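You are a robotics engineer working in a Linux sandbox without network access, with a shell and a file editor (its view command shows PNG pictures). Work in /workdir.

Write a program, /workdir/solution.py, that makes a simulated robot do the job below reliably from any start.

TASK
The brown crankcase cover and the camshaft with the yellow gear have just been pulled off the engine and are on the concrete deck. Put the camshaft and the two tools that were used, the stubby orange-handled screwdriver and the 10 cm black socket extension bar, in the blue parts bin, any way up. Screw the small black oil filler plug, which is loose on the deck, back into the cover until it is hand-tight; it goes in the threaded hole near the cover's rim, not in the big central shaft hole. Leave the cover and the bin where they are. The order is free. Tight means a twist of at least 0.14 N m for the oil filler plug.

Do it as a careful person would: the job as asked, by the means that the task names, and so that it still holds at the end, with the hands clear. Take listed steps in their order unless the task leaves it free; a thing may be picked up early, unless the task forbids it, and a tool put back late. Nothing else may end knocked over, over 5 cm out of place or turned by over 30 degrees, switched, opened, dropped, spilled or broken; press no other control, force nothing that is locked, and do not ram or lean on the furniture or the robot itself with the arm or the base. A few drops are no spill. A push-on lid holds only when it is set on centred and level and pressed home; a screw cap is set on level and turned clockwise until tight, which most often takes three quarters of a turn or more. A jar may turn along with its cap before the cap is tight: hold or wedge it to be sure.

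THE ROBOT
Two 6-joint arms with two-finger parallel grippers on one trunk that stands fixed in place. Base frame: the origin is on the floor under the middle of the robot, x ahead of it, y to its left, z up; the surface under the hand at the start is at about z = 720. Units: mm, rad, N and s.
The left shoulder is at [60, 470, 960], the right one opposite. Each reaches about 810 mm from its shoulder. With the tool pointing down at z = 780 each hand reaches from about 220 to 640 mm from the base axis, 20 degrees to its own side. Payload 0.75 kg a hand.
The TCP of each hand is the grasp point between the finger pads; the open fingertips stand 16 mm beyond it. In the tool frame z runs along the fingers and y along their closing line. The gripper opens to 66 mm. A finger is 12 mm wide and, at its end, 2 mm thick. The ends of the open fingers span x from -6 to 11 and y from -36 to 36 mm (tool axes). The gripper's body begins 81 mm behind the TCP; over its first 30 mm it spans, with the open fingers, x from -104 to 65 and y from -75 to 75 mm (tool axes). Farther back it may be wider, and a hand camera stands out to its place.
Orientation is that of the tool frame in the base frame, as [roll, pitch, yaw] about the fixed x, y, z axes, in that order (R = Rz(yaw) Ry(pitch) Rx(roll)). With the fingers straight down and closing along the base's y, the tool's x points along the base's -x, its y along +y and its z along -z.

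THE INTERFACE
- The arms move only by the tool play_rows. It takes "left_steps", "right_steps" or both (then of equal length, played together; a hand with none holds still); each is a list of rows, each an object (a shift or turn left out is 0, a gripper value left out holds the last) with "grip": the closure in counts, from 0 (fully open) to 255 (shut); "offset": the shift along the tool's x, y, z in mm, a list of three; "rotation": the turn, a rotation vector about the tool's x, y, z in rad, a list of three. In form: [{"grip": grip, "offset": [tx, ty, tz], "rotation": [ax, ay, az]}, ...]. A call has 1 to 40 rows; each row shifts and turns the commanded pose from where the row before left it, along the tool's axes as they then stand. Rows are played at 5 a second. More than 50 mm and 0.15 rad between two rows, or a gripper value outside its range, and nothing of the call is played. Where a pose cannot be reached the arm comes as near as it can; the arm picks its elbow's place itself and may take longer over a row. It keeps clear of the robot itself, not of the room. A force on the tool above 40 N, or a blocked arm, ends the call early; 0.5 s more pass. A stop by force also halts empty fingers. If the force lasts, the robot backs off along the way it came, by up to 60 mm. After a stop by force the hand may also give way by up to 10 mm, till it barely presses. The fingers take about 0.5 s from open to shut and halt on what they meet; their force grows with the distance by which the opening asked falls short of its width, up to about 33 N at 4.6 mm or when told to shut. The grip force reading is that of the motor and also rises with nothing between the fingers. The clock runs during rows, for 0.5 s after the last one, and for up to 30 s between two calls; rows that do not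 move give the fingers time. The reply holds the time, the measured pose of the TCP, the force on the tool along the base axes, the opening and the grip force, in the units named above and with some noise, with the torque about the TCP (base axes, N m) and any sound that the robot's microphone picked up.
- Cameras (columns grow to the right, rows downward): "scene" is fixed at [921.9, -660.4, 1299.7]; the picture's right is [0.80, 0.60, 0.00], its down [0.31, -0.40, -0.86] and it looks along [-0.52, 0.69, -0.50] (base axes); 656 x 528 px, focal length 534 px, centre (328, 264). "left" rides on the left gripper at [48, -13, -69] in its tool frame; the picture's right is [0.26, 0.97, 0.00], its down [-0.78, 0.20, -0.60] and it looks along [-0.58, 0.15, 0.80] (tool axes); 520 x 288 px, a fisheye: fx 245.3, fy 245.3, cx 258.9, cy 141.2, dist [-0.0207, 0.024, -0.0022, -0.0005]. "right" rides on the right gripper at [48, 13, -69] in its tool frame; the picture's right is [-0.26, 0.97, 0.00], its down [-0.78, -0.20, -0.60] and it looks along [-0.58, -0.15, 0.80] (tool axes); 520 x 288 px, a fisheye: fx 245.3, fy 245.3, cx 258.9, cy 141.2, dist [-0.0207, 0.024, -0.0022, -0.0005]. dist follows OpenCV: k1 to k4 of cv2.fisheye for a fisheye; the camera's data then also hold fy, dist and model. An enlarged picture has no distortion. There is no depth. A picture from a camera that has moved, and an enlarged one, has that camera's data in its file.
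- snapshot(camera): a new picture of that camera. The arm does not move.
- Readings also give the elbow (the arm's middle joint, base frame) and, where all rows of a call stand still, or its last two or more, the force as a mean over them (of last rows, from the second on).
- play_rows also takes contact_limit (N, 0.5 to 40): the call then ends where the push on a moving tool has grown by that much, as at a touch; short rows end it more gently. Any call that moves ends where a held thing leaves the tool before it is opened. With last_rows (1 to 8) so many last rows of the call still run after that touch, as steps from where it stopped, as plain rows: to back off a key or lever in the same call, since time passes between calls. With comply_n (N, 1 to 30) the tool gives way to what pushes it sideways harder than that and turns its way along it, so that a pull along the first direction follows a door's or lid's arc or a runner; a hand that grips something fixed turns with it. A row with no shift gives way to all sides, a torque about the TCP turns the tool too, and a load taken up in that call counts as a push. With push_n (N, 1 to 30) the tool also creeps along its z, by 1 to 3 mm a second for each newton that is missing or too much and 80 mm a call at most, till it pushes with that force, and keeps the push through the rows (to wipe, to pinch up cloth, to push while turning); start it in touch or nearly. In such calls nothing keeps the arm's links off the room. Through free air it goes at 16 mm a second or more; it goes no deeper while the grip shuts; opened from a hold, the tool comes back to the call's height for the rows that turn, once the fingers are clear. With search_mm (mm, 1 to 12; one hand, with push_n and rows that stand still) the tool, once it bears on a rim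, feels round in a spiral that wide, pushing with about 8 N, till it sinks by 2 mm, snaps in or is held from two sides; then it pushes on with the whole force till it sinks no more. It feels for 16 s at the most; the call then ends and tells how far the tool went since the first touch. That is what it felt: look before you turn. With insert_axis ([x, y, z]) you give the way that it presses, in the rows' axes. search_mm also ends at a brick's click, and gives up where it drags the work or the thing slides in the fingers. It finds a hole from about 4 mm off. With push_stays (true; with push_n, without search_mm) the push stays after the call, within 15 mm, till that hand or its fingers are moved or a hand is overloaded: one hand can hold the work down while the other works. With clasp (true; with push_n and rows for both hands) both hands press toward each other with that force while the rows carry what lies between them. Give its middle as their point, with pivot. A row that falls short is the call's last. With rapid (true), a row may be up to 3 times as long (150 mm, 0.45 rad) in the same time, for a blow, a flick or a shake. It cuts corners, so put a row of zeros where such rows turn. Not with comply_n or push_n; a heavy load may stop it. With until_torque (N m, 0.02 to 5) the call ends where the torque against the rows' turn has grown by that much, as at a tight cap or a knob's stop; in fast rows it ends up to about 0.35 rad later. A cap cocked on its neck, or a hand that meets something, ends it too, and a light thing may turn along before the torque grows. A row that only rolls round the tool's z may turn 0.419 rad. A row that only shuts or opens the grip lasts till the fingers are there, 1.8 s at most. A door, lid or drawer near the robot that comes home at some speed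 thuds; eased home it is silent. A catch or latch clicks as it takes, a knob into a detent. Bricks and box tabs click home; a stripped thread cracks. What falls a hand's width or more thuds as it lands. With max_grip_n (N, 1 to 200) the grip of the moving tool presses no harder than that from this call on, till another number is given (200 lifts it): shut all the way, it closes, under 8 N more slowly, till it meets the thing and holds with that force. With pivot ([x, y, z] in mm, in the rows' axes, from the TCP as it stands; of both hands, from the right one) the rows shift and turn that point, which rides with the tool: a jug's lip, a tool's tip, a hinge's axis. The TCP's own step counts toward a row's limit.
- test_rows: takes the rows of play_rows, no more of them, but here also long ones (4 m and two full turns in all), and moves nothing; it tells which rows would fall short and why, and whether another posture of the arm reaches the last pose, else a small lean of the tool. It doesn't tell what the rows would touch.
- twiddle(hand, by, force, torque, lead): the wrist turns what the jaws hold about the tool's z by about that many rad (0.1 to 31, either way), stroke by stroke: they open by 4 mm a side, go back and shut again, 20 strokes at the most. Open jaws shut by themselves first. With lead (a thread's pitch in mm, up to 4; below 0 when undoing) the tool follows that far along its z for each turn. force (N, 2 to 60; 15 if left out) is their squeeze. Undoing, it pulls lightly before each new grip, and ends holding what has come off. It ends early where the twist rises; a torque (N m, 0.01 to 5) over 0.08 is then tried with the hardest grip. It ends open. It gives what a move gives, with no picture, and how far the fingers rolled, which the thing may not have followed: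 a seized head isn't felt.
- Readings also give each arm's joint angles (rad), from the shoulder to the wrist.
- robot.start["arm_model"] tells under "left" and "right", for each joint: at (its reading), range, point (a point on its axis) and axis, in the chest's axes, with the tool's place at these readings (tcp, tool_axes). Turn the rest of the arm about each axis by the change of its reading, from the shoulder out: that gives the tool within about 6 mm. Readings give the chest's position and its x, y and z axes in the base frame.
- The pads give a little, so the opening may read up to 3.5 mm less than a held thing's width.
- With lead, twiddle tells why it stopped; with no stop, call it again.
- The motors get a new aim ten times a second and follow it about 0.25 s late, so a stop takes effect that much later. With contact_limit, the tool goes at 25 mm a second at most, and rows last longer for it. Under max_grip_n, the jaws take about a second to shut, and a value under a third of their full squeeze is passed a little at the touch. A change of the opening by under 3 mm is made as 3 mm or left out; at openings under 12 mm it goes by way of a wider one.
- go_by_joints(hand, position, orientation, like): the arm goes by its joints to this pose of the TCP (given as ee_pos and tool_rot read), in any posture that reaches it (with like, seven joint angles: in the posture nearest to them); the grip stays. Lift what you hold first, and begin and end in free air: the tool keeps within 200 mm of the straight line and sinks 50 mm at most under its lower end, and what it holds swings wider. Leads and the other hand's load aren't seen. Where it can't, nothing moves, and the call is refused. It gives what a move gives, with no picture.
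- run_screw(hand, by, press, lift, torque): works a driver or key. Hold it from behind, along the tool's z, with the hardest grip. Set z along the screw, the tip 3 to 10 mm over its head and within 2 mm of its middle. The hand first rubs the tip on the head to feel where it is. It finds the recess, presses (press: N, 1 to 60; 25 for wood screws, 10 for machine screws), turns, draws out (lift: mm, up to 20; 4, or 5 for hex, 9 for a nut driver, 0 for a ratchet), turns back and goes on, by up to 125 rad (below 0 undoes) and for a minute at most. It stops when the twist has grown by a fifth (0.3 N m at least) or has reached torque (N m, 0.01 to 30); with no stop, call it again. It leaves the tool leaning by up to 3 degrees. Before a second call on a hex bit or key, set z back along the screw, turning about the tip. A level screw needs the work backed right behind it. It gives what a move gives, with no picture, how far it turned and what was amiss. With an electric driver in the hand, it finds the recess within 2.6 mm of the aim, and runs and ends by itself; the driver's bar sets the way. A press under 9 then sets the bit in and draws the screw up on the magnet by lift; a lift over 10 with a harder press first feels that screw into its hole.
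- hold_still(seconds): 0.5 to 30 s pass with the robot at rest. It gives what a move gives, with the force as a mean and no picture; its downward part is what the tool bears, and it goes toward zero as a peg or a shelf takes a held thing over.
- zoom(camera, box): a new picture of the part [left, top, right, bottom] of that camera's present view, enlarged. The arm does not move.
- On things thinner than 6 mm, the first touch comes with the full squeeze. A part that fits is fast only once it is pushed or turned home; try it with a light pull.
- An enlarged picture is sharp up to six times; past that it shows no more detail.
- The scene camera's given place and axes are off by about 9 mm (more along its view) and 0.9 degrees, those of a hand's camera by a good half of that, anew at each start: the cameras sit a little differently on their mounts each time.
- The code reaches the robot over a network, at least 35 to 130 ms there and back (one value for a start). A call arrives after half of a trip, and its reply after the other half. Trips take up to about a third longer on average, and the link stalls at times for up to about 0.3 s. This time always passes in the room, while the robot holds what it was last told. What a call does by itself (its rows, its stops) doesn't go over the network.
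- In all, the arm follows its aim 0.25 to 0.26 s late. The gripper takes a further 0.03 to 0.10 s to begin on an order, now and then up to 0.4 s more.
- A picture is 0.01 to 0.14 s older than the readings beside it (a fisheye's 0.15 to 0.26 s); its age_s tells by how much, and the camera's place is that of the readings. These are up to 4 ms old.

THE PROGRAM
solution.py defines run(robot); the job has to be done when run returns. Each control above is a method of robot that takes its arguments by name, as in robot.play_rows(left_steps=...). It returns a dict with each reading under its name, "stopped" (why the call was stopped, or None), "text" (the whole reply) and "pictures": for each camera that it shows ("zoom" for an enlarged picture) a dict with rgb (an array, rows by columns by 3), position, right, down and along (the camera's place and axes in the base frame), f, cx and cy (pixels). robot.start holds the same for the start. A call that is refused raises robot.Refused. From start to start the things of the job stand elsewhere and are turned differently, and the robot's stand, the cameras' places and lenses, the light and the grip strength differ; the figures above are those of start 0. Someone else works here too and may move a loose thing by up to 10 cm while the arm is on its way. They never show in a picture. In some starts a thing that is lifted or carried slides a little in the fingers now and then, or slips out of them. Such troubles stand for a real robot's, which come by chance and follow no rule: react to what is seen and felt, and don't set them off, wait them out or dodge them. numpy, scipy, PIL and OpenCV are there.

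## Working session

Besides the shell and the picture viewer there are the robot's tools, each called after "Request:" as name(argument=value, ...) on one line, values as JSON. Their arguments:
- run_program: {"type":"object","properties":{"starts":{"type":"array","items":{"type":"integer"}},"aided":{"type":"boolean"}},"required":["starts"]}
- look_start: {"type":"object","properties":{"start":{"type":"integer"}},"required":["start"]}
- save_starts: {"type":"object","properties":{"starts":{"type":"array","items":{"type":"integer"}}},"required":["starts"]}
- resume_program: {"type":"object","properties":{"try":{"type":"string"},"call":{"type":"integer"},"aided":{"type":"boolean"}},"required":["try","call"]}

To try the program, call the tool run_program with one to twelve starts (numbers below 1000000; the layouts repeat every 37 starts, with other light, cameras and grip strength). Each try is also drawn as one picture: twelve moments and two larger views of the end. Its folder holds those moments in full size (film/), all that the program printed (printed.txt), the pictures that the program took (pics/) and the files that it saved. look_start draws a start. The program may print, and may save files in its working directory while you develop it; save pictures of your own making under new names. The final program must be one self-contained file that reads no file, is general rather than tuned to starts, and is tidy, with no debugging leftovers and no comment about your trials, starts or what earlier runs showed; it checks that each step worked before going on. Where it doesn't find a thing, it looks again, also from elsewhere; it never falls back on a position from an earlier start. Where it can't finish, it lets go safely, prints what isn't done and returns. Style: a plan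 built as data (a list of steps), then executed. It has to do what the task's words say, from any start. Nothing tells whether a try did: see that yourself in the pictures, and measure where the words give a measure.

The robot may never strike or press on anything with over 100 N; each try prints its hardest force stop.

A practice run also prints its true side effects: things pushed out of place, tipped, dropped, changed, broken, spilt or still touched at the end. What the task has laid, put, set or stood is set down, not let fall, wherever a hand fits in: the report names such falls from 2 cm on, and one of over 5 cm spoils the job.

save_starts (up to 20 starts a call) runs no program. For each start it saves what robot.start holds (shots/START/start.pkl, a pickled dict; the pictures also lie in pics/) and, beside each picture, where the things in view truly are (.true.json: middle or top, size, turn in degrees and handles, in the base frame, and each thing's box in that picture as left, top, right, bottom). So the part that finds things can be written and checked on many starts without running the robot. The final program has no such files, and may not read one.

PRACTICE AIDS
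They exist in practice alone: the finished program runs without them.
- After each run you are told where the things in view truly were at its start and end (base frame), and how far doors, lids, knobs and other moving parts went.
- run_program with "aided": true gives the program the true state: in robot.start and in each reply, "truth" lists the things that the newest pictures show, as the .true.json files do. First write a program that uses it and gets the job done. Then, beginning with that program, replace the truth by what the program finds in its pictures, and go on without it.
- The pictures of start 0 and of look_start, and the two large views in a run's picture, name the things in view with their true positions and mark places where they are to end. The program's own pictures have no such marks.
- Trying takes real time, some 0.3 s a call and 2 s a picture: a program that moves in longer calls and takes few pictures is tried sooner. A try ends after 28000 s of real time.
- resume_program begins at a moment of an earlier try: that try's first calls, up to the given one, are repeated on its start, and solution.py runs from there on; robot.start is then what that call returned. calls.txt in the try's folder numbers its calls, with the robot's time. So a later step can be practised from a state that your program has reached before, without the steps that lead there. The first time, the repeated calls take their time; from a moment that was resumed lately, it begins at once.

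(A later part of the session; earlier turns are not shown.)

```bash
cd /workdir && cat src/d_things.py src/e_space.py
```

```text
# ---------------------------------------------------------------- things

BIN_FLOOR, BIN_RIM = 4.0, 125.0
BIN_MOUTH = np.vstack([block((-70, 70), (-80, 112), (BIN_RIM,)), block((-70, 70), (-112,), (70,))])
BOSS_TOP = 56.0
THREAD_START, THREAD_END = BOSS_TOP - 8.3, BOSS_TOP - 11.8
FLANGE_TOP, TAB_THICKNESS = 16.7, 5.8

# Where a thing is taken: the stretch of its axis, its width there, how far the closing line
# may be turned about the axis, the height over the ground that the fingertips keep, and the
# greatest lean that is welcome (below 0 the camera is on the low side and sees the thing's foot).
Hold = namedtuple("Hold", "stretch width spin tips lean", defaults=(1.0,))


class Thing:
    """A thing's looks (layers of coloured convex parts), its body and the ways it rests and is held.

    It counts as found when the share trust of the outline of its proof (by default, all layers) is seen.
    """

    def __init__(self, name, layers, body, trust, proof=None, rests=((0, 0),), turns=24, standing=None, lying=None):
        self.name, self.layers, self.body, self.turns = name, layers, body, turns
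        self.trust, self.proof = trust, proof or layers
        self.standing, self.lying = standing, lying
        self.corners = np.vstack(body)
        self.middle = (self.corners.min(0) + self.corners.max(0)) / 2
        self.radius = np.linalg.norm(self.corners - self.middle, axis=1).max()
        self.rests = [self.set_down(turn([0.0, tilt, 0.0]) @ yaw_turn(roll), np.zeros(3))
                      for tilt, roll in np.radians(rests)]
        self.pose, self.lost = None, True

    def set_down(self, axes, spot):
        """The pose with these axes that has the middle over the spot and touches its height."""
        return Pose(spot - np.r_[axes[:2] @ self.middle, (self.corners @ axes[2]).min()], axes)

    @property
    def centre(self):
        return self.pose(self.middle)

    @property
    def upright(self):
        return self.pose.R[2, 2] > 0.8

    @property
    def hold(self):
        return self.standing if self.upright else self.lying


def bin_wall(xs, ys, top):
    flare = 1 + 0.04 * top / BIN_RIM
    return np.vstack([block(xs, ys, (0,)), block(xs, ys, (top,)) * (flare, flare, 1)])


def make_things():
    plug = [rod(9, 0, 11.8), rod(14.35, 11.8, FLANGE_TOP), block((-12.7, 12.7), (-2.7, 2.7), (FLANGE_TOP, 36.4))]
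    bar = [rod(4.8, -32.4, 23.5), rod(4.8, 23.5, 37.8, 8.2), rod(8.2, 37.8, 50)]
    handle, cap = rod(13.7, -25, 25), rod(13.7, -47, -25)
    gear, shaft = rod(43, 103.5, 112.5), rod(9.7, 21, 103.5)
    tub = [bin_wall((-71, 71), (108, 112), BIN_RIM), bin_wall((-71, 71), (-112, 112), 70)]
    tub += [bin_wall(xs, (-112, 112), BIN_RIM) for xs in ((-71, -66), (66, 71))]
    walls = [block((-78, 78), (-122, -109), (0, 71)), block((-78, 78), (98, 122), (0, BIN_RIM))]
    walls += [block((side * x, side * 80), ys, (0, BIN_RIM))
              for side in (1, -1) for x, ys in ((68, (-122, 122)), (56, (-122, -108)))]
    bolts = ("bore", [disc(4.3, 30.6, x, y, 12)
                      for x, y in ((-43.5, -34.3), (90.5, -118), (198, -41.5), (55, 124), (-6.8, 56))])
    rim = np.array([(-54, -40), (90, -130), (158, -101), (210, -44), (178, 58), (53, 136), (-17, 62)])
    shell = np.vstack([np.c_[rim, np.full(len(rim), z)] for z in (0, 45)])
    things = [
        Thing("cover", [("bore", [disc(9, 53.4)]), ("dark", [disc(20, 51, 75)]), bolts],
              [shell, rod(14.5, 0, BOSS_TOP), rod(36, 0, 53) + (75, 0, 0)], trust=0.65, proof=[bolts], turns=120),
        Thing("bin", [("blue", tub)], walls, trust=0.65, turns=48),
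        Thing("camshaft", [("yellow", [gear, shaft])], [gear, shaft, rod(7, 0, 147)], trust=0.5,
              rests=[(0, 0), (71, 0)], standing=Hold((133, 136), 14, 1.6, 122), lying=Hold((55, 75), 19.4, 0.3, 16)),
        Thing("screwdriver", [("orange", [handle]), ("gloss", [cap])], [handle, cap, rod(3, 25, 60)], trust=0.6,
              rests=[(90, 0)], lying=Hold((-37, 15), 27.4, 0.6, 2.5)),
        Thing("bar", [("gloss", bar)], bar + [rod(4, -48, -32.4)], trust=0.8,
              rests=[(87.5, 0)], turns=48, lying=Hold((-24, 14), 9.6, 0.25, 1.0)),
        Thing("plug", [("dark", plug)], plug, trust=0.75,
              rests=[(0, 0), (0, 45), (0, 90), (0, 135), (66, 0), (66, 90), (96, 0), (118, 90)],
              standing=Hold((28, 29), TAB_THICKNESS, 0.0, FLANGE_TOP + 3, -0.4), lying=Hold((14, 15), 28.7, 0.36, 1.5))]
    return {thing.name: thing for thing in things}


# ---------------------------------------------------------------- finding things

CELL = 2.0
SHOULDER, WORK_RADIUS = (60.0, 470.0), 710.0
CONTRAST = {"blue": 0.6, "yellow": 0.6, "orange": 0.6, "dark": 0.8, "gloss": 0.8, "bore": 0.5}
ON_DECK = [30, 30, 0.7, 0.005, 0.005, 0.4]


def evidence(views, colour, grid):
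    """The colour of each point of the grid: its median over the views, or for the tall bin its least."""
    stack = np.empty((len(views), *grid.shape[:2]), np.float32)
    for layer, view in zip(stack, views):
        steep = unit(view.pose.p - grid)[..., 2] > 0.5
        seen = steep & (view.sample(view.clear, grid, cv2.INTER_NEAREST) > 0)
        layer[:] = np.where(seen, view.sample(tint(view, colour), grid), np.inf)
    stack.sort(0)
    count = np.isfinite(stack).sum(0, keepdims=True)
    ranks = (0 * count,) * 2 if colour == "blue" else (np.maximum(count - 1, 0) // 2, count // 2)
    middle = sum(np.take_along_axis(stack, rank, 0)[0] for rank in ranks)
    image = np.where(count[0] > 0, middle / 2, 0).astype(np.float32)
    patch = cv2.getStructuringElement(cv2.MORPH_ELLIPSE, (25, 25))
    if colour in ("dark", "gloss", "bore"):
        return cv2.morphologyEx(image, cv2.MORPH_TOPHAT, patch)
    return cv2.morphologyEx(image, cv2.MORPH_CLOSE, patch) if colour == "blue" else image


def contrast_kernel(parts, pose):
    """Weights that take the mean over the parts' footprint less the mean round it."""
    half = int(max(np.abs(pose(part)[:, :2]).max() for part in parts) / CELL) + 8
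    inside = np.zeros((2 * half + 1,) * 2, np.uint8)
    for part in parts:
        corners = cv2.convexHull((16 * (pose(part)[:, :2] / CELL + half)).round().astype(np.int32))
        cv2.fillConvexPoly(inside, corners, 1, shift=4)
    away = cv2.distanceTransform(1 - inside, cv2.DIST_L2, 3)
    around = (away > 1) & (away < 5)
    return (inside / inside.sum() - around / around.sum()).astype(np.float32)


def from_shoulder(points):
    return np.hypot(points[..., 0] - SHOULDER[0], np.abs(points[..., 1]) - SHOULDER[1])


def candidates(views, thing, rest, low, high, taken, farthest):
    """Likely poses of the thing in this rest within the region, away from the taken bodies."""
    border = int(thing.radius / CELL) + 6
    low, high = low - border * CELL, high + border * CELL
    heights = [rest(parts[0])[:, 2] for _, parts in thing.layers]
    grids = [plane_grid(low, high, CELL, DECK + max(z.mean(), z.max() - 15)) for z in heights]
    maps = [evidence(views, colour, grid) / CONTRAST[colour] for (colour, _), grid in zip(thing.layers, grids)]
    turns = 1 if thing.standing and rest.R[2, 2] > 0.9 else thing.turns
    poses = [Pose([0, 0, 0], yaw_turn(2 * np.pi * k / turns)) @ rest for k in range(turns)]
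    best, which = np.zeros_like(maps[0]), np.zeros(maps[0].shape, int)
    for k, pose in enumerate(poses):
        each = [cv2.filter2D(image, -1, contrast_kernel(parts, pose)) for image, (_, parts) in zip(maps, thing.layers)]
        score = np.min(each, 0) + 0.3 * np.mean(each, 0)
        which[score > best] = k
        best = np.maximum(best, score)
    best = np.pad(best[border:-border, border:-border], border) * (from_shoulder(grids[0]) < farthest)
    for body in taken:
        cv2.fillConvexPoly(best, cv2.convexHull(((body[:, :2] - low) / CELL).round().astype(np.int32)), 0)
    for _ in range(5):
        row, column = np.unravel_index(np.argmax(best), best.shape)
        if best[row, column] > 0.12:
            pose = poses[which[row, column]].shifted([*grids[0][row, column, :2], DECK])
            yield pose
            if turns > 1:
                yield pose.turned(np.pi * UP, pose(thing.middle))
            cv2.circle(best, (int(column), int(row)), 15, 0, -1)


def best_views(views, point, count=6):
    """The views that show a point largest and from above."""
    def worth(view):
        pixel, ray = view.project(point), view.pose.p - point
        shown = np.all((pixel > 10) & (pixel < len(view.rgb) - 10)) and view.clear[int(pixel[1]), int(pixel[0])]
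        return shown * view.f * ray[2] / (ray @ ray)
    return [view for view in sorted(views, key=worth, reverse=True)[:count] if worth(view) > 0]


def search(views, thing, low, high, taken, ground):
    """The pose of the thing that fits the views best, and the share of its outline found."""
    best = None, 0.0
    reach = 35 if thing.name == "bin" else 4 + thing.radius / 14
    farthest = WORK_RADIUS + (0 if thing.lying and not ground else 160)
    for rest in thing.rests if views else []:
        if best[1] > 0.85 and rest.R[2, 2] < 0.9:
            break
        for pose in candidates(views, thing, rest.shifted(ground * UP), np.array(low), np.array(high), taken, farthest):
            near = best_views(views, pose(thing.middle))
            pose, _ = fit_outline(near, thing.layers, pose, ON_DECK, reach)
            share = outline_share(near, thing.proof, pose)
            if share > best[1] and from_shoulder(pose.p) < farthest:
                best = pose, share
    return best


# ---------------------------------------------------------------- room to move

FINGER_END = 16.0
PAD_MIDDLE = 2.5
WRIST_BEHIND, FOREARM, LOWEST_ELBOW, STRAIGHT_ELBOW = 200.0, 300.0, (300.0, 60.0), 0.2
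LEAST_ROOM, GOOD_ROOM, AMPLE_ROOM = 4.5, 8.0, 20.0
LONGEST_FALL = 43.0
HALF_RIGHTED = np.radians(66)
NOTHING = np.zeros((0, 3))
CHANCE = np.random.default_rng(0)
BIN_AREA, BIN_INSIDE = (45.0, 90.0), (68.0, 110.0)
PLATE = block((-200, PLATE_FRONT), (-600, 600), PLATE_HEIGHTS)
HAND_BODY = [block((-21, 21), (-76, 76), (-72, -101)), block((20, 65), (-26, 26), (-70, -96)),
             np.array([(x, y, z) for x, z in ((-104, -95), (-113, -118), (-76, -138), (-68, -112)) for y in (-26, 26)]),
             block((-72, 20), (-24, 24), (-120, -136)), block((-36, 22), (-24, 24), (-100, -135)),
             rod(38, -130, -235)]

# Where a thing is to be set down: the spot, the half sizes of the area round it (in the spot's
# axes), the best place in it, whether it must stand, and the thing that takes it or else the
# outline on the deck that it must stay within.
Site = namedtuple("Site", "spot half best upright holder outline", defaults=(False, None, None))
Move = namedtuple("Move", "cost arm grasp place")


def skin(parts, step=10.0):
    """Points spread over the surfaces of convex parts."""
    points = []
    for part in parts:
        for corners in part[ConvexHull(part).simplices]:
            n = int(np.linalg.norm(corners - np.roll(corners, 1, 0), axis=1).max() / step) + 1
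            points.append(np.array([(i, j, n - i - j) for i in range(n + 1) for j in range(n + 1 - i)]) @ corners / n)
    points = np.vstack([part for part in parts if len(part) < 20] + points)
    return points[np.unique((points / step).round(), axis=0, return_index=True)[1]]


@functools.cache
def hand_skin(opening):
    return np.vstack([skin(fingers(opening), 8.0), skin(HAND_BODY)])


class Space:
    """The deck and the bodies on it, each taken as a column that reaches down to the deck."""

    def __init__(self, parts):
        self.columns = [(np.unique(ConvexHull(part[:, :2]).equations.round(3), axis=0), part.min(0), part.max(0))
                        for part in parts]

    def margins(self, points, limit):
        """For each column near the points, how far they are beside it and above it."""
        low, high = points.min(0) - limit, points.max(0) + limit
        for sides, first, last in self.columns:
            if (first[:2] < high[:2]).all() and (last > low).all():
                yield (sides[:, :2] @ points[:, :2].T + sides[:, 2:]).max(0), points[:, 2] - last[2]

    def gaps(self, points, limit=AMPLE_ROOM):
        gaps = np.full(len(points), limit)
        for beside, above in self.margins(points, limit):
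            gaps = np.minimum(gaps, np.maximum(beside, above))
        return gaps

    def hand_gaps(self, tool, opening, load=NOTHING, landing=AMPLE_ROOM):
        """Gaps round the hand and its load (points in the tool frame).

        The fingertips and the load have landing added to their height over the deck.
        """
        own = hand_skin(round(opening))
        points = tool(np.vstack([own, load]))
        height = points[:, 2] - DECK + landing
        height[:len(own)] -= landing * (own[:, 2] < -15)
        return np.minimum(self.gaps(points), height)

    def lift_needed(self, points):
        """How far the points have to be raised to be well clear of every column."""
        return max([0.0] + [np.max(GOOD_ROOM - above - 9 * np.maximum(beside - GOOD_ROOM, 0))
                            for beside, above in self.margins(points, AMPLE_ROOM)])


def crowding(gaps):
    """A smooth cost of narrow gaps."""
    return (5 * np.log1p(np.sum(np.exp((5 - gaps) / 2) - np.exp((5 - AMPLE_ROOM) / 2)))
            + 0.5 * np.maximum(6 - gaps, 0).sum())


def strain(arm, tool, rise=0.0):
    """Cost of a pose and the way up from it: it grows steeply near the ends of the arm's reach."""
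    wrist = tool.p - WRIST_BEHIND * tool.R[:, 2] - arm.shoulder
    reach = max(np.linalg.norm(wrist), np.linalg.norm(wrist + rise * UP))
    from_elbow = np.hypot(max(np.hypot(*wrist[:2]) - LOWEST_ELBOW[0], 0), min(wrist[2] - LOWEST_ELBOW[1], 0))
    beyond = max(reach - 2 * FOREARM * np.cos((arm.least_bend - STRAIGHT_ELBOW) / 2), from_elbow - FOREARM + 3) + 2
    roll = abs(wrap(heading(tool.R[:, 1]) - np.pi / 2 - heading(wrist)))
    return (0.002 * max(reach - 550, 0) ** 2 + 0.6 * max(beyond, 0) ** 1.5 + 0.1 * max(230 - reach, 0)
            + 12 * (1 + tool.R[2, 2]) + 100 * max(roll - 2.7, 0) ** 2)


def optimise(cost, ranges, rounds):
    """Good points within the ranges, the cheapest first, by evolving a crowd of them."""
    low, high = np.transpose(ranges)
    crowd = sorted(((cost(x), tuple(x)) for x in CHANCE.uniform(low, high, (20 * rounds, len(low)))))
    for size, spread in ((24, 0.15), (10, 0.06), (4, 0.03)):
        for k, (value, x) in enumerate(crowd[:size]):
            step, stride = spread, np.zeros(len(low))
            for _ in range(24 * rounds // size):
                change = step * (high - low) * CHANCE.normal(size=len(low)) * (CHANCE.random(len(low)) < 0.5)
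                ahead = np.clip(x + change + stride * CHANCE.normal(1, 1), low, high)
                trial = cost(ahead)
                if trial < value:
                    value, x, stride, step = trial, tuple(ahead), 0.5 * (stride + ahead - x), step * 1.3
                else:
                    stride, step = 0.8 * stride, step * 0.95
            crowd[k] = value, x
        crowd.sort()
    return [np.array(x) for _, x in crowd[:24]]


def grasp_pose(thing, station, spin, lean, flip):
    """Tool pose that closes across the thing's axis at a station, leaning about the closing line."""
    axis = thing.pose.R[:, 2]
    across = unit(thing.pose.R[:, 1] * (1, 1, 0) if thing.upright else cross(UP, axis))
    y = np.sign(flip) * turn(spin * axis) @ across
    z = turn(lean * y) @ unit(y[2] * y - UP)
    axes = np.c_[cross(y, z), y, z]
    point, ground = thing.pose([0, 0, station]), thing.pose(thing.corners)[:, 2].min()
    slant = 5.5 * abs(axes[2, 0]) + (thing.hold.width / 2 + 5) * abs(y[2])
    beyond = min((point[2] - ground - thing.hold.tips - slant) / -z[2], FINGER_END)
    return Pose(point - axes @ (PAD_MIDDLE, 0, FINGER_END - beyond), axes), beyond


def landing_pose(thing, held, site, x, y, yaw, lean, lean_to):
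    """Pose of the held thing as it touches the site; one that lies too flat is righted only in part."""
    if site.upright or thing.upright:
        axes = thing.pose.R
        sideways = cross(axes[:, 2], UP)
        tilt = np.arctan2(np.linalg.norm(sideways), axes[2, 2])
        tilt -= HALF_RIGHTED if tilt > HALF_RIGHTED + 0.2 else 0.0
        axes = yaw_turn(yaw) @ turn(tilt * unit(sideways + 1e-12)) @ axes
    else:
        axes = pointing_down(site.spot.p, yaw, lean, lean_to).R @ held.R
    return thing.set_down(axes, site.spot([x, y, 0]))


def clearing_height(site):
    return BIN_RIM + 15 if site.half == BIN_AREA else 30.0


def plan_move(arm, thing, site, others):
    """The best way for the arm to take the thing (unless it holds it) to the site, or None."""
    space = Space(others)
    at_grasp = Space(others + [thing.pose(part) for part in thing.body if np.ptp(part[:, 0]) > FULL_OPENING])
    hold, surface = thing.hold, skin(thing.body) if any(site.half) else NOTHING
    rise, width = clearing_height(site), arm.opening if arm.load else hold.width
    stands = site.upright or thing.upright

    def move(values):
        grasp, beyond = (thing.pose @ arm.held.inverse(), 9.0) if arm.load else grasp_pose(thing, *values[5:])
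        held = grasp.inverse() @ thing.pose
        landing = landing_pose(thing, held, site, *values[:5])
        place, drop, sink = landing @ held.inverse(), 0.0, 0.0
        if stands:
            gaps = space.hand_gaps(place, width + 12, held(surface))
        else:
            drop = space.lift_needed(np.vstack([place(hand_skin(round(width + 12))), landing(surface)]))
            sink = drop + max(landing(thing.middle)[2] - site.spot.p[2] - thing.rests[-1](thing.middle)[2], 0)
            place, gaps = place.shifted(drop * UP), np.array([AMPLE_ROOM])
        cost = strain(arm, place, rise) + 0.0003 * np.sum((values[:2] - site.best) ** 2)
        cost += 0.1 * (sink + drop) + 0.3 * max(sink - 15, 0) + 0.6 * max(drop - 10, 0)
        if site.outline is not None:
            cost += sink
            cost += max(0, (site.outline @ [*landing(thing.middle)[:2], 1]).max())
            cost -= 0.15 * space.gaps(landing(surface), 80.0).min()
        if not arm.load:
            gaps = np.r_[gaps, at_grasp.hand_gaps(grasp, width + 18)]
            cost += strain(arm, grasp, 30.0) + 12 * grasp.R[2, 1] ** 2 + 2 * max(4 - beyond, 0)
            cost += 0.002 * (values[5] - np.mean(hold.stretch)) ** 2 + 25 * np.clip(values[7] - hold.lean, 0, 0.4)
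        return Move(cost + crowding(gaps), arm, grasp, place), gaps.min() >= LEAST_ROOM and sink < LONGEST_FALL

    out = arm.bearing(site.spot.p)
    ranges = [(-site.half[0], site.half[0]), (-site.half[1], site.half[1]),
              (out - 3.3, out + 3.3), (-0.2, 0.9), (out - 1, out + 1)]
    if not arm.load:
        ranges += [hold.stretch, (-hold.spin, hold.spin), (-0.9, 0.9), (-1, 1)]
    for values in optimise(lambda values: move(values)[0].cost, ranges, 30 if stands else 8 * len(ranges)):
        found, sound = move(values)
        poses = [found.place, found.place.shifted(rise * UP)]
        poses += [] if arm.load else [found.grasp, found.grasp.shifted(30 * UP)]
        if sound and all(arm.joints_for(pose) is not None for pose in poses):
            return found
    return None
```

```bash
cd /workdir && cat src/f_cell.py src/h_run.py
```

```text
# ---------------------------------------------------------------- the work cell

# Left-hand poses (the right hand mirrors them): x, y, z, yaw, lean, way of the lean.
SURVEY = [(330, 260, 1030, 0, 10, 180), (300, 420, 1000, 80, 8, 0), (430, 400, 970, 35, 14, 90),
          (540, 300, 1000, -10, 18, 0), (500, 190, 990, -60, 12, -90), (400, 190, 960, -110, 12, 120),
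          (420, 200, 1010, -20, 15, 150), (320, 220, 980, -150, 10, -30), (350, 380, 1040, -70, 10, -150)]
FURTHER_SURVEY = [(x + 60, y + 30, z - 20, yaw + 25, 22, 20) for x, y, z, yaw, *_ in SURVEY[:5]]
PARKED = (300, 430, 1010, 0, 0, 0)
REGION = np.array([(120, -620), (900, 680)])
FOR_BIN = ("bar", "screwdriver", "camshaft")
IN_HAND = [0.8, 0.6, 4, 0.015, 0.05, 0.02]


def mirrored(arm, x, y, z, yaw, lean, lean_to):
    return pointing_down([x, arm.side * y, z], *np.radians([arm.side * yaw, lean, arm.side * lean_to]))


class Cell:
    """Both arms and what is known of the things."""

    def __init__(self, robot):
        self.robot, self.state = robot, robot.start
        self.arms = [Arm(self, hand) for hand in HANDS]
        self.things = make_things()
        self.deck = None

    def call(self, name, **arguments):
        self.state = getattr(self.robot, name)(**arguments)
        return self.state["stopped"]

    def rest(self):
        self.call("hold_still", seconds=0.5)

    def bodies(self, *left_out):
        left_out += tuple(arm.load for arm in self.arms)
        return [PLATE] + [thing.pose(part) for thing in self.things.values()
                          if thing.pose and thing not in left_out for part in thing.body]

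    def room(self, arm, tools):
        """The narrowest gap round the hand and its load in each of the poses."""
        space = Space(self.bodies())
        load = arm.held(skin(arm.load.body)) if arm.load else NOTHING
        return np.array([space.hand_gaps(tool, arm.opening, load, 0.0).min() for tool in tools])

    def route(self, arm, goal):
        """A path of joint angles to the goal, as high over the things as is needed."""
        if arm.adrift:
            arm.jump(arm.q)
        ways, routes = [arm.ways_up(q) for q in (arm.q, arm.reach(goal))], []
        for out, back in sorted(itertools.product(*ways), key=lambda pair: len(pair[0]) + len(pair[1])):
            path = [*out, *joint_line(out[-1], back[-1]), *back[-2::-1]]
            tools = [arm.tool_at(q) for q in path]
            gaps = self.room(arm, tools)
            wanted = [gaps[end] - 0.5 + 0.08 * np.array([tool.gap(tools[end])[0] for tool in tools]) for end in (0, -1)]
            routes.append((np.min(gaps - np.minimum(np.minimum(*wanted), 16)), path))
            if routes[-1][0] >= 0:
                break
        return max(routes, key=lambda route: route[0])[1][1:]

    def travel(self, arm, goal):
        arm.lead(self.route(arm, goal))

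    def park(self, arm):
        goal = mirrored(arm, *PARKED)
        if arm.pose.gap(goal)[0] > 30:
            self.travel(arm, goal)

    def make_way(self, arm):
        for other in self.arms:
            if other is not arm:
                self.park(other)

    def sweep(self, poses):
        """Wide views of the deck from the empty hands."""
        views, arms = [], [arm for arm in self.arms if not arm.load]
        for pose in poses:
            for arm in arms:
                if arm.pose.p[2] > DECK + 220:
                    arm.jump(arm.reach(mirrored(arm, *pose)))
                else:
                    self.travel(arm, mirrored(arm, *pose))
            self.rest()
            views += [arm.look() for arm in arms]
        return views

    def viewpoints(self, arm, point, radius, distance, count, slant):
        """Poses that show what lies round the point from above and from different sides."""
        spots = np.array([(48 - ahead * (depth + 69), aside * (depth + 69), depth) for depth in distance + np.arange(0, 81, 40)
                          for ahead in (0.15, 0.3, 0.5) for aside in (-0.7, -0.35, 0, 0.35, 0.7)])
        ring = np.vstack([disc(share * min(radius, 110), 0) for share in (0.4, 0.8)])
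        worth = 45 * arm.visible(spots[:, None] + ring) - 0.06 * (np.linalg.norm(spots, axis=1) - distance)
        out, eye, options = arm.bearing(point), arm.camera_at(Pose([0, 0, 0])).p, []
        for yaw, lean in itertools.product(np.radians(range(-150, 151, 30)), np.radians(range(0, 60, 8))):
            axes = pointing_down(point, out + yaw, lean, out).R
            for spot, gain in zip(spots, worth):
                tool, ray = Pose(point - axes @ spot, axes), unit(axes @ (eye - spot))
                options.append((strain(arm, tool) + 40 * abs(np.cos(slant) - ray[2]) + 0.5 * abs(yaw) - gain, ray, tool))
        options = sorted(options, key=lambda option: option[0])[:500]
        costs, rays = (np.array([option[k] for option in options]) for k in (0, 1))
        chosen = []
        while len(chosen) < count and costs.min() < 100:
            best = np.argmin(costs)
            costs[best], (_, ray, tool) = np.inf, options[best]
            if arm.joints_for(tool, extra=0.22) is not None and self.room(arm, [tool])[0] > 15:
                chosen.append(tool)
                costs += 12 * np.exp(-np.sum((rays - ray) ** 2, 1) / 0.12)
        return sorted(chosen, key=lambda tool: np.abs(arm.joints_for(tool) - arm.q).max())

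    def views_of(self, arm, point, radius, distance, count, slant=0.0):
        self.make_way(arm)
        views = []
        for tool in self.viewpoints(arm, point, radius, distance, count, slant):
            self.travel(arm, tool)
            self.rest()
            views.append(arm.look(point, radius + 15))
        return views

    def nearest_arm(self, point):
        """The arm that is best placed for a point; one that is at work there is preferred."""
        return min(self.arms, key=lambda arm: np.linalg.norm(arm.shoulder - point) + np.linalg.norm(arm.pose.p - point))

    def recognise(self, thing, views, region=REGION, ground=0.0):
        """Search the views for the thing and keep its pose if it is there; a doubtful find gets a closer look."""
        larger = [other for other in self.things.values() if other is not thing and other.radius > min(thing.radius, 100)]
        taken = [other.pose(other.corners) for other in larger if not other.lost and not ground]
        pose, share = search(views, thing, *region, taken, ground)
        trace("recognise", thing.name, round(share, 2), pose and pose(thing.middle), "ground", ground)
        trust = thing.trust * (0.75 if ground else 1.0)
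        if 0.6 * trust < share < trust and not ground:
            centre = pose(thing.middle)
            views = self.views_of(self.nearest_arm(centre), centre, thing.radius + 20, 150, 3, slant=0.45)
            pose, share = search(views, thing, centre[:2] - 40, centre[:2] + 40, taken, ground)
            trace("closer", thing.name, round(share, 2), pose and pose(thing.middle))
        if share >= trust:
            thing.pose, thing.lost = pose, False
        return share >= trust

    def confirm(self, thing, views, layers=None):
        """Refine the thing's pose in the views; tells whether it is still where it was."""
        pose, share = fit_outline(views, layers or thing.layers, thing.pose, ON_DECK, 5)
        shift = np.linalg.norm(pose(thing.middle) - thing.centre)
        trace("confirm", thing.name, round(share, 2), pose(thing.middle) - thing.centre)
        thing.lost = share < 0.8 * thing.trust or shift > 8
        if not thing.lost:
            thing.pose = pose
        return not thing.lost

    def in_bin(self, thing):
        place = self.things["bin"].pose.inverse()(thing.centre)
        return (np.abs(place[:2]) < BIN_INSIDE).all() and place[2] < BIN_RIM

    def look_in_bin(self, thing):
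        tub = self.things["bin"]
        views = self.views_of(self.nearest_arm(tub.centre), tub.pose(BIN_FLOOR * UP), 110, 170, 2)
        for view in views:
            view.clear &= draw_parts(view, [tub.pose(BIN_MOUTH)])
        return self.recognise(thing, views, [tub.pose.p[:2] - 115, tub.pose.p[:2] + 115], BIN_FLOOR)

    def find(self, thing):
        """Look for a thing that is not where it was: nearby at first, then everywhere."""
        thing.lost, views = True, []
        if thing.pose:
            spot = np.r_[thing.centre[:2], DECK]
            views = self.views_of(self.nearest_arm(spot), spot, 100 + thing.radius, 190, 3, slant=0.45)
            if self.recognise(thing, views, [spot[:2] - 170, spot[:2] + 170]):
                return
        if thing.name in FOR_BIN and not self.things["bin"].lost and self.look_in_bin(thing):
            return
        for poses in (SURVEY, FURTHER_SURVEY):
            views += self.sweep(poses)
            if self.recognise(thing, views):
                return
        raise Trouble(f"the {thing.name} was not found")

    def feel_load(self, arm):
        """Tell whether the hand still holds its load; if not, that is lost somewhere below it."""
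        self.rest()
        if arm.load and arm.opening < 2.5:
            thing, arm.load = arm.load, None
            thing.pose, thing.lost = thing.set_down(thing.rests[-1].R, np.r_[arm.pose.p[:2], DECK]), True
        return arm.load is not None

    def check_load(self, arm):
        """Make sure of the load; of one that stands, measure how it sits and tell how far it has slid."""
        thing = arm.load
        if not self.feel_load(arm):
            raise Trouble(f"the {thing.name} is not in the hand")
        if not thing.upright:
            return 0.0
        view = arm.look(arm.pose(arm.held(thing.middle)), thing.radius + 15, at_load=True)
        held, share = fit_held(view, thing, arm.pose, arm.held)
        slid = np.linalg.norm(held(thing.corners) - arm.held(thing.corners), axis=1).max()
        trace("held", thing.name, round(share, 2), "slid", round(slid, 1), "w", arm.opening, held.p)
        if share < 0.45:
            return 0.0
        thing.pose, arm.held = thing.pose @ arm.held.inverse() @ held, held
        return slid


def fit_held(view, thing, tool, held):
    """The pose in the tool frame of a thing that may have slid down and swung between the pads."""
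    down = -(held.R @ thing.pose.R.T)[:, 2]
    pads = Pose([PAD_MIDDLE, 0, 8], turn([0, np.arctan2(down[0], down[2]), 0]))
    local = copy.copy(view)
    local.pose = (tool @ pads).inverse() @ view.pose
    layers = [(colour, [(pads.inverse() @ held)(part) for part in parts]) for colour, parts in thing.layers]
    fits = []
    for swing, slide in itertools.product((0.0, -0.25, 0.25, -0.5, 0.5), (0, 9)):
        slip, share = fit_outline([local], layers, Pose([0, 0, slide], turn([0, swing, 0])), IN_HAND, 6)
        fits.append((share - 0.2 * abs(swing) - 0.005 * slide, pads @ slip @ pads.inverse() @ held))
        if share > 0.85:
            break
    return max(fits, key=lambda fit: fit[0])[::-1]


# ---------------------------------------------------------------- the plan

Step = namedtuple("Step", "aim action arguments", defaults=((),))
PLAN = [
    Step("survey the deck", survey),
    Step("put the extension bar in the bin", put_in_bin, ("bar",)),
    Step("put the screwdriver in the bin", put_in_bin, ("screwdriver",)),
    Step("put the camshaft in the bin", put_in_bin, ("camshaft",)),
    Step("set the filler plug in its hole", insert_plug),
    Step("screw the filler plug tight", screw_plug),
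    Step("move the hands clear", clear_hands),
]
ATTEMPTS = 5


def attempt(cell, action, *arguments):
    """Run an action; gives what went wrong, or None."""
    try:
        action(cell, *arguments)
    except (Trouble, cell.robot.Refused) as trouble:
        return trouble
    return None


def back_off(cell, arm):
    """Draw a low hand straight up, so that what follows starts in free air."""
    loaded = cell.feel_load(arm)
    if arm.pose.p[2] < DECK + 180:
        if not loaded:
            arm.grip(min(arm.opening + 12, FULL_OPENING))
        arm.jump(arm.q)
        ways = [arm.pose.shifted(height * UP) for height in (140, 90, 60, 30)]
        arm.follow([next((way for way in ways if arm.joints_for(way) is not None), drawn_back(arm.pose))], pace=10)


def unload(cell, arm):
    """Set down what the hand still holds: on free deck, or else straight below."""
    if arm.load:
        attempt(cell, put_on_deck, arm, deck_site(cell, Site(arm.pose, (0, 0), (0, 0))))
    if arm.load:
        height = arm.pose(arm.held(arm.load.corners))[:, 2].min() - DECK
        attempt(cell, lambda _: arm.follow([arm.pose.shifted(-height * UP)], pace=5, free=False))
        arm.load.lost, arm.load = True, None
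        attempt(cell, back_off, arm)


def run(robot):
    cell, undone = Cell(robot), []
    for step in PLAN:
        for _ in range(ATTEMPTS):
            trouble = attempt(cell, step.action, *step.arguments)
            if trouble is None:
                print(f"Done: {step.aim}.")
                break
            print(f"Trouble ({step.aim}): {trouble}.")
            for arm in cell.arms:
                attempt(cell, back_off, arm)
        else:
            undone.append(step.aim)
            for arm in cell.arms:
                unload(cell, arm)
            if step.action is survey:
                undone = [step.aim for step in PLAN]
                break
        trace("STEP", step.aim, checkpoint(cell, PLAN.index(step)))
    print("NOT done: " + "; ".join(undone) + "." if undone else "The job is done.")
```

```bash
cd /workdir && cat src/g_steps.py
```

```text
# ---------------------------------------------------------------- picking and placing

def bin_site(cell, thing):
    tub = cell.things["bin"]
    return Site(tub.pose.shifted(BIN_FLOOR * UP), BIN_AREA, (0, 45) if thing.upright else (0, -45), False, tub)


def hole_site(cell, thing):
    cover = cell.things["cover"]
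    return Site(cover.pose.shifted(THREAD_START * UP), (0, 0), (0, 0), True, cover)


def deck_site(cell, goal):
    """Free deck from where the arm that is nearest to the goal can take a thing any way round."""
    side = 1 if goal.spot.p[1] > 0 else -1
    return Site(Pose([430, 0, DECK]), (200, 420), (-60, 200 * side), goal.upright, None, cell.deck)


def best_move(cell, thing, site, arms):
    """The best move by any of the arms; it is sought again while no easy one has turned up."""
    near = [arm for arm in arms
            if max(np.linalg.norm((point - arm.shoulder)[:2]) for point in (thing.centre, site.spot.p)) < 790]
    moves = []
    for _ in range(3):
        moves += filter(None, [plan_move(arm, thing, site, cell.bodies(thing)) for arm in near])
        if any(move.cost < 14 for move in moves):
            break
    return min(moves, key=lambda move: move.cost, default=None)


def hover_for(cell, arm, grasp):
    """A pose short of the grasp, with room round it, from which the camera sees the thing."""
    options = [grasp.shifted(up * UP - back * grasp.R[:, 2])
               for up, back in ((25, 45), (50, 45), (60, 20), (85, 45), (120, 45))]
    options = [pose for pose in options if arm.joints_for(pose) is not None] or options
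    return options[np.argmax(np.minimum(cell.room(arm, options), 15))]


def pick(cell, thing, move):
    """Look at the thing from close by, take it and see that it is held."""
    arm, before, width = move.arm, thing.pose, thing.hold.width
    station = before.inverse()(move.grasp([PAD_MIDDLE, 0, 8])) * UP
    cell.make_way(arm)
    arm.grip(max(width + 18, 40))
    cell.travel(arm, hover_for(cell, arm, move.grasp))
    cell.rest()
    if not cell.confirm(thing, [arm.look(thing.centre, thing.radius + 20)]):
        raise Trouble(f"the {thing.name} is no longer where it was")
    swing = 0.0 if thing.hold.spin > 1 else turn_vector(thing.pose.R @ before.R.T)[2]
    grasp = move.grasp.turned(swing * UP, before(station)).shifted(thing.pose(station) - before(station))
    arm.grip(width + 18)
    arm.follow([grasp.shifted(32 * UP), grasp.shifted(20 * UP)])
    arm.settle(grasp.shifted(20 * UP), 2.5, tries=3)
    arm.follow([grasp], pace=6)
    arm.settle(grasp, 1.5)
    trace("at grasp", arm.hand, arm.pose.p - grasp.p, "lean", np.degrees(np.arccos(-grasp.R[2, 2])).round())
    arm.grip(0)
    if abs(arm.opening - width) > 5:
        thing.lost = True
        arm.grip(width + 18)
        raise Trouble(f"the fingers did not close on the {thing.name} as planned")
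    held = arm.pose.inverse() @ thing.pose
    arm.load, arm.held = thing, held.shifted(held(station) * (0, -1, 0))
    arm.follow([grasp.shifted(30 * UP)], pace=8)
    cell.check_load(arm)


def mouth_of(holder):
    """The layer, middle and radius of what takes a thing: the bin, or the cover's filler hole."""
    points = holder.pose(np.vstack(holder.layers[0][1]))
    return holder.layers[:1], points.mean(0), np.linalg.norm(points - points.mean(0), axis=1).max()


def glance(cell, arm, holder):
    """Tell whether the holder is in its place, as far as the hand sees it from where it is."""
    layers, middle, radius = mouth_of(holder)
    views = [arm.look(middle, radius + 15)]
    return not in_view(views, layers, holder.pose) or cell.confirm(holder, views, layers)


def sight(cell, arm, holder):
    """Measure the holder's place from several sides."""
    for _ in range(2):
        layers, middle, radius = mouth_of(holder)
        if cell.confirm(holder, cell.views_of(arm, middle, radius + 7, 70 + 0.55 * radius, 3), layers):
            return
        cell.find(holder)
    raise Trouble(f"the {holder.name} could not be measured")


def carry_over(cell, arm, site_for):
    """Bring the load over its site and give the pose that sets it down, or None if there is none."""
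    thing, sighted = arm.load, False
    for _ in range(5):
        site = site_for(cell, thing)
        move = best_move(cell, thing, site, [arm])
        if move is None:
            return None
        cell.travel(arm, move.place.shifted(clearing_height(site) * UP))
        foot = (move.place @ arm.held)(thing.corners)[:, 2].min()
        slid = cell.check_load(arm)
        if site.holder and not sighted and not glance(cell, arm, site.holder):
            sight(cell, arm, site.holder)
            sighted = True
        elif slid < 4:
            sag = foot - (move.place @ arm.held)(thing.corners)[:, 2].min()
            return move.place.shifted(site_for(cell, thing).spot.p - site.spot.p + sag * UP)
    raise Trouble(f"the {thing.name} keeps sliding in the fingers")


def let_go(cell, arm, place, site):
    """Open the fingers where the load now is and draw the hand up from the place."""
    thing = arm.load
    thing.pose, arm.load = arm.pose @ arm.held, None
    if not thing.upright:
        thing.pose = thing.set_down(yaw_turn(heading(thing.pose.R[:, 2])) @ thing.rests[-1].R,
                                    np.r_[thing.centre[:2], site.spot.p[2]])
    arm.grip(arm.opening + 13)
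    cell.rest()
    arm.follow([place.shifted(25 * UP)], pace=8, free=False)
    arm.follow([place.shifted(clearing_height(site) * UP)])


def set_down(cell, arm, place, site):
    """Lower the load till it bears on the site, as far as the hand has room, and let go of it."""
    spare = Space(cell.bodies()).hand_gaps(place, arm.opening + 13).min() - LEAST_ROOM
    arm.follow([place.shifted(15 * UP)], pace=15)
    arm.settle(place.shifted(15 * UP), 2.5, tries=3)
    arm.follow([place.shifted(-np.clip(spare, 1, 2 if arm.load.upright else 6) * UP)], pace=4, free=False)
    trace("at place", arm.pose.p - place.p, "spare", round(spare), "lean", np.degrees(np.arccos(-place.R[2, 2])).round(), "foot, middle", (place @ arm.held)(arm.load.corners)[:, 2].min().round() - site.spot.p[2].round(), (place @ arm.held)(arm.load.middle)[2].round() - site.spot.p[2].round())
    let_go(cell, arm, place, site)


def put_on_deck(cell, arm, site):
    thing, place = arm.load, carry_over(cell, arm, lambda *_: site)
    if place is None:
        raise Trouble(f"no free place for the {thing.name}")
    set_down(cell, arm, place, site)
    cell.find(thing)


def bring(cell, thing, site_for):
    """Take the thing over its site, by way of the deck if no one grip will do.

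    Gives the arm and the pose that sets the thing down.
    """
    for _ in range(4):
        arm = next((arm for arm in cell.arms if arm.load is thing), None)
        site = site_for(cell, thing)
        direct = thing.upright or not site.upright
        if arm is None:
            move = best_move(cell, thing, site, cell.arms) if direct else None
            direct, move = bool(move), move or best_move(cell, thing, deck_site(cell, site), cell.arms)
            if move is None:
                thing.lost = True
                raise Trouble(f"no hand can take the {thing.name} where it lies")
            arm = move.arm
            pick(cell, thing, move)
        cell.make_way(arm)
        place = carry_over(cell, arm, site_for) if direct else None
        if place:
            return arm, place
        put_on_deck(cell, arm, deck_site(cell, site))
    raise Trouble(f"no way was found to take the {thing.name} to its place")


# ---------------------------------------------------------------- screwing

# The plug's foot enters the hole by one edge, is pushed to the wall and righted. For each stage:
# its tilt, its place toward the low edge and over the rim, and the pace.
ENTRY = [(0.21, -2.5, 6, 8), (0.21, -2.5, -1, 2), (0.21, 4, -4, 1.5), (0.0, 0, -10, 5)]
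# Ways to tilt it, from the way the hand leans; best is sideways and not away from the shoulder.
ENTRY_WAYS = np.radians(range(-135, 181, 45))
FORK = (0, 0, 12)   # the middle of the pads' hold on the tab, in the tool frame
ROLL_END, ROLL_STEP = 2.95, 0.22
LIGHT_SQUEEZE, STALL_TWIST = 6, 0.31
FIRM_STROKE = np.radians([3, 6, 9, 12])
TIGHT_TWIST, TURNED_ALONG = 0.3, np.radians(3)
SEATED = 2.0


def enter_hole(cell, arm, place, way):
    """Slip the held plug into the hole with its low edge this way; gives the last pose if it went in."""
    foot, rim = arm.held.p, cell.things["cover"].pose(BOSS_TOP * UP)
    upright = place.turned(cross((place @ arm.held).R[:, 2], UP), place(foot))
    low, space = level(heading(place.R[:, 2]) + way), Space(cell.bodies())
    give = (np.linalg.norm((rim - arm.shoulder)[:2]) / 170) ** 2   # the arm is stiff near its base

    def pose_for(tilt, along, up):
        spot = rim + along * low + up * UP
        return upright.shifted(spot - upright(foot)).turned(tilt * cross(UP, low), spot)

    def height():
        return arm.pose(foot)[2] - rim[2]

    poses = [pose_for(*stage[:3]) for stage in ENTRY]
    if any(arm.joints_for(pose, extra=-0.1) is None or space.hand_gaps(pose, arm.opening).min() < 3 for pose in poses):
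        return None
    arm.follow(poses[:1], ENTRY[0][3])
    arm.settle(poses[0], 1.0, foot)
    for tilt, along, up, pace in ENTRY[1:] + 4 * ENTRY[-1:]:
        depth = max(up, min(height(), 1) - give)
        arm.follow([pose_for(tilt, along, depth)], pace, free=False)
        trace("  stage", round(depth, 1), arm.pose(foot) - rim, arm.reading("ft_force"))
        if depth == ENTRY[-1][2]:
            break
    trace("entry", np.degrees(way), arm.pose(foot) - rim, "lean", np.degrees(np.arccos(-place.R[2, 2])).round(), truth(cell))
    if height() < -4:
        return poses[-1]
    arm.follow([poses[-1].shifted(32 * UP)], pace=5)
    cell.check_load(arm)
    if not glance(cell, arm, cell.things["cover"]):
        raise Trouble("the filler hole is not where it was")
    return None


def fit_plug(views, plug, cover):
    """The pose of the plug, straight or askew in the hole, and the share of its head's outline found."""
    head = [(colour, parts[1:]) for colour, parts in plug.layers]

    def best_fit(height, tilts, freedom):
        return max((fit_outline(views, head, Pose(cover.pose(height * UP), turn(tilt) @ yaw_turn(yaw)),
                                [6, 6, 4, freedom, freedom, 0.5], 7)
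                    for tilt in tilts for yaw in np.arange(0, np.pi, 0.4)), key=lambda fit: fit[1])

    straight = best_fit(THREAD_END + 2, [np.zeros(3)], 0.01)
    if straight[1] > 0.85:
        return straight
    askew = best_fit(BOSS_TOP - 5, [0.3 * level(way) for way in np.arange(4) * np.pi / 2], 0.2)
    trace("  askew", round(straight[1], 2), round(askew[1], 2), np.degrees(np.arccos(askew[0].R[2, 2])).round())
    return askew if askew[1] > straight[1] + 0.08 else straight


def plug_in_hole(cell):
    plug = cell.things["plug"]
    place = cell.things["cover"].pose.inverse()(plug.pose.p)
    return (not plug.lost and plug.pose.R[2, 2] > 0.99 and np.hypot(*place[:2]) < 5
            and THREAD_END - 4 < place[2] < (THREAD_START + BOSS_TOP) / 2)


def sight_plug(cell, arm):
    """Look for the plug at the hole; tells whether it stands straight in it."""
    plug, cover = cell.things["plug"], cell.things["cover"]
    for again in (False, True):
        if again:
            cell.find(cover)
        views = cell.views_of(arm, cover.pose((BOSS_TOP + 15) * UP), 24, 70, 3, slant=0.65)
        pose, share = fit_plug(views, plug, cover)
        trace("plug", round(share, 2), "yaw", np.degrees(heading(pose.R[:, 0])).round(), pose.p - cover.pose.p - THREAD_END * UP, truth(cell))
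        plug.lost = share < 0.65
        if not plug.lost:
            plug.pose = pose
            if pose.R[2, 2] > 0.99 and pose.p[2] < cover.pose.p[2] + THREAD_START + 3:
                cover.pose = cover.pose.shifted((pose.p - cover.pose.p) * (1, 1, 0))
            break
    return plug_in_hole(cell)


def straddle(plug, lean, lean_to, depth, height):
    """Tool pose astride the tab: its axis crosses the plug's at a height over the flange."""
    z = pointing_down(plug.pose.p, 0.0, lean, lean_to).R[:, 2]
    y = unit(cross(plug.pose.R[:, 0], z))
    y = y * np.sign(cross(y, z) @ -level(lean_to))
    return Pose(plug.pose((FLANGE_TOP + height) * UP) + (depth - FINGER_END) * z, np.c_[cross(y, z), y, z])


def drawn_back(tool):
    return tool.shifted(-24 * tool.R[:, 2])


def span_on_tab(tool):
    """The opening that the tab takes up; it grows as the closing line slants."""
    return TAB_THICKNESS + 1.5 + 12 * abs(tool.R[2, 1])


def engage(cell, arm, tool, force):
    """Slip the fingers over the tab and shut them."""
    cell.make_way(arm)
    arm.grip(span_on_tab(tool) + 12)
    cell.travel(arm, drawn_back(tool))
    arm.settle(drawn_back(tool), 2.0, tries=3)
    cell.things["plug"].lost = True
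    arm.follow([tool], pace=5)
    arm.settle(tool, 1.0, FORK, tries=8)
    trace("engaged", arm.pose([0, 0, 12]) - tool([0, 0, 12]), "lean", np.degrees(np.arccos(min(1, -tool.R[2, 2]))).round(), "skew", round(tool.R[2, 1], 2))
    if np.linalg.norm(arm.pose(FORK) - tool(FORK)) > 4.5:
        raise Trouble("the fingers did not get over the plug's tab")
    arm.bear_down(0.35)
    arm.grip(0, force)


def disengage(cell, arm):
    """Let go of the tab, draw back and see that the plug stands in its hole."""
    arm.grip(max(span_on_tab(arm.pose), arm.opening) + 9)
    if arm.adrift:
        arm.jump(arm.q)
    arm.follow([drawn_back(arm.pose)], pace=6, free=False)
    if not sight_plug(cell, arm):
        raise Trouble("the plug has come out of its hole")


def room_on_tab(space, tools):
    return min(space.hand_gaps(tool, span_on_tab(tool) + 2, landing=0.0).min() for tool in tools)


def wrist_rolls(cell, arm):
    """Ways to roll the wrist astride the tab by up to half a turn: each one's cost and joint angles.

    A roll ends where the next one can start with the closing line level.
    """
    plug, clockwise = cell.things["plug"], -arm.side * ROLL_JOINT
    space = Space(cell.bodies(plug))
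    for lean, lean_to, flip in itertools.product(np.radians(range(0, 60, 2)), (arm.bearing(plug.centre), np.pi), (0, np.pi)):
        tool = straddle(plug, lean, lean_to, 8.5 - 7.5 * lean, 12 + 2 * lean).nudged([0, 0, 0, 0, 0, flip])
        q = arm.joints_for(tool, extra=0.15)
        if q is not None:
            first = (q @ clockwise + ROLL_END + 0.25) % np.pi - ROLL_END - 0.25
            for start, end, drawback in ((max(first, -ROLL_END), 0.35, 0), (first + np.pi, ROLL_END, 3)):
                angles = np.linspace(start, end, max(int((end - start) / ROLL_STEP) + 2, 1))
                rolls = [q + (angle - q @ clockwise) * clockwise for angle in angles]
                room = room_on_tab(space, map(arm.tool_at, rolls))
                if room > LEAST_ROOM and end - start > 0.3:
                    yield 12 * lean + drawback - min(room, 10) - 8 * min(q[2], 1), rolls


def best_roll(cell, arms):
    options = [(cost, arm, rolls) for arm in arms for cost, rolls in wrist_rolls(cell, arm)]
    if not options:
        raise Trouble("no hand can get at the plug")
    return min(options, key=lambda option: option[0])[1:]


def spin_plug(cell, arm):
    """Run the plug in by one roll of the wrist; tells whether it stopped following.

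    The fingers squeeze the tab lightly and work as a universal joint, so the hand may lean.
    A plug that stands fast prises them apart.
    """
    plug = cell.things["plug"]
    before, (_, rolls) = plug.pose, best_roll(cell, [arm])
    engage(cell, arm, arm.tool_at(rolls[0]), LIGHT_SQUEEZE)
    tips, twists = arm.pose(FORK), [0.0]
    for step in np.diff(rolls, axis=0):
        stopped = arm.play([arm.aim + step / 2, arm.aim + step, arm.aim + step])
        twists.append(arm.twist)
        stalled = arm.opening > span_on_tab(arm.pose) + 2.7 or min(twists[-2:]) > STALL_TWIST
        trace("  spin", round(arm.q[5], 1), "tw", round(arm.twist, 2), "w", round(arm.opening - span_on_tab(arm.pose), 1), arm.pose([0, 0, 12]) - tips, truth(cell))
        if stopped or stalled or arm.opening < 3 or np.linalg.norm(arm.pose(FORK) - tips) > 8:
            break
    rolled = abs((arm.q - rolls[0]) @ ROLL_JOINT)
    disengage(cell, arm)
    return stalled or 0.6 < rolled < 2.5 and abs(wrap(heading(plug.pose.R[:, 0]) - heading(before.R[:, 0]), np.pi)) < 0.15


def firm_grip(cell, arm):
    """A tool pose on the tab, as square to it as can be, from which a firm stroke can be made."""
    plug, options = cell.things["plug"], []
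    for lean, aside in itertools.product(np.radians(range(0, 64, 3)), np.radians(range(0, 360, 10))):
        lean_to = heading(plug.pose.R[:, 0]) + aside
        skew = abs(straddle(plug, lean, lean_to, 0, 0).R[2, 1])
        tool = straddle(plug, lean, lean_to, 7 - 7 * skew, 3 + 7 * np.cos(lean) + 8.5 * np.sin(lean))
        for tool in (tool, tool.nudged([0, 0, 0, 0, 0, np.pi])):
            ends = (tool, tool.turned(-FIRM_STROKE[-1] * UP, plug.pose.p))
            options.append((max(strain(arm, end) for end in ends) + 60 * skew + tool.R[2, 0], ends))
    space = Space(cell.bodies(plug))
    for _, ends in sorted(options, key=lambda option: option[0]):
        if all(arm.joints_for(end, extra=0.15) is not None for end in ends) and room_on_tab(space, ends) > LEAST_ROOM:
            return ends[0]
    raise Trouble(f"the {arm.hand} arm cannot get a firm grip on the plug")


def firm_stroke(cell, arm):
    """Turn the plug a short way about its own axis with the full grip; tells whether it felt tight.

    The twist is read in two ways and the lower counts. A slanted grip adds to it, so it needs more.
    """
    axis, tool = cell.things["plug"].pose.p, firm_grip(cell, arm)
    engage(cell, arm, tool, 200)
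    grasp = arm.pose
    for angle in FIRM_STROKE:
        arm.follow([grasp.turned(-angle * UP, axis).shifted(-UP)], pace=5, free=False)
        cell.rest()
        twist = min(arm.twist / -grasp.R[2, 2], arm.reading("moment")[2])
        trace("  tighten", np.degrees(angle).round(), np.degrees(turn_vector(arm.pose.R @ grasp.R.T)), "T", round(arm.twist / -grasp.R[2, 2], 2), "M", arm.reading("moment"), "w", arm.opening, truth(cell))
        tight = twist > TIGHT_TWIST + min(0.4 * abs(tool.R[2, 1]), 0.12)
        if tight:
            print(f"The plug stands fast against {twist:.2f} N m.")
            break
    disengage(cell, arm)
    return tight


def tighten_plug(cell, arm):
    """Make firm strokes till the plug feels tight or the heavy cover begins to turn along with it."""
    cover = cell.things["cover"]
    cell.find(cover)
    for _ in range(3):
        before = cover.pose
        if firm_stroke(cell, arm):
            return True
        cell.find(cover)
        trace("  cover turned", np.degrees(turn_vector(cover.pose.R @ before.R.T)), cover.pose.p - before.p, truth(cell))
        if turn_vector(before.R @ cover.pose.R.T)[2] > TURNED_ALONG:
            print("The plug stands so fast that the cover turns with it.")
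            return True
    return False


# ---------------------------------------------------------------- steps

def survey(cell):
    """Calibrate both arms on the deck's texture and find the things."""
    views = cell.sweep(SURVEY)
    errors = calibrate({arm.hand: arm.chain for arm in cell.arms}, views)
    for arm in cell.arms:
        arm.errors = errors[arm.hand]
    for poses in ([], FURTHER_SURVEY):
        views += cell.sweep(poses)
        if all([cell.recognise(thing, views) for thing in cell.things.values() if thing.lost]):
            break
    feet = np.vstack([thing.pose(thing.corners) for thing in cell.things.values() if thing.pose] or [NOTHING])
    if len(feet):
        cell.deck = ConvexHull(feet[feet[:, 2] < DECK + 10, :2]).equations + (0, 0, 25)


def make_sure_of(cell, *names):
    for name in names:
        if cell.things[name].lost:
            cell.find(cell.things[name])


def put_in_bin(cell, name):
    make_sure_of(cell, "bin", name)
    thing = cell.things[name]
    if cell.in_bin(thing):
        return
    arm, place = bring(cell, thing, bin_site)
    set_down(cell, arm, place, bin_site(cell, thing))
    if not cell.look_in_bin(thing):
        cell.recognise(thing, cell.sweep(SURVEY[::2]))
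    if not cell.in_bin(thing):
        raise Trouble(f"the {name} did not stay in the bin")


def insert_plug(cell):
    plug, cover = cell.things["plug"], cell.things["cover"]
    make_sure_of(cell, "cover")
    holder = next((arm for arm in cell.arms if arm.load is plug), None)
    at_hole = plug.pose and not holder and np.linalg.norm((plug.centre - cover.pose.p)[:2]) < 50
    if at_hole and (plug_in_hole(cell) or sight_plug(cell, cell.nearest_arm(cover.pose.p))):
        return
    if plug.lost or not at_hole:
        make_sure_of(cell, "plug")
        sight(cell, holder or cell.nearest_arm(cover.pose.p), cover)
    arm, place = bring(cell, plug, hole_site)
    askew = heading(place.R[:, 2]) - arm.bearing(place.p)
    for way in sorted(ENTRY_WAYS, key=lambda way: abs(abs(way) - np.pi / 2) + 0.7 * np.cos(askew + way)):
        home = enter_hole(cell, arm, place, way)
        if home:
            let_go(cell, arm, home, hole_site(cell, plug))
            if not sight_plug(cell, arm):
                raise Trouble("the plug does not stand straight in its hole")
            return
    raise Trouble("the plug did not go into its hole")


def screw_plug(cell):
    insert_plug(cell)
    plug, cover = cell.things["plug"], cell.things["cover"]
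    arm, _ = best_roll(cell, cell.arms)
    if arm is not cell.nearest_arm(plug.centre) and not sight_plug(cell, arm):
        raise Trouble("the plug is not in its hole")
    for _ in range(14):
        if spin_plug(cell, arm) and tighten_plug(cell, arm):
            if plug.pose.p[2] > cover.pose.p[2] + THREAD_END + SEATED:
                raise Trouble("the plug binds before it is seated")
            return
    raise Trouble("the plug did not come tight")


def clear_hands(cell):
    for arm in cell.arms:
        cell.park(arm)
```

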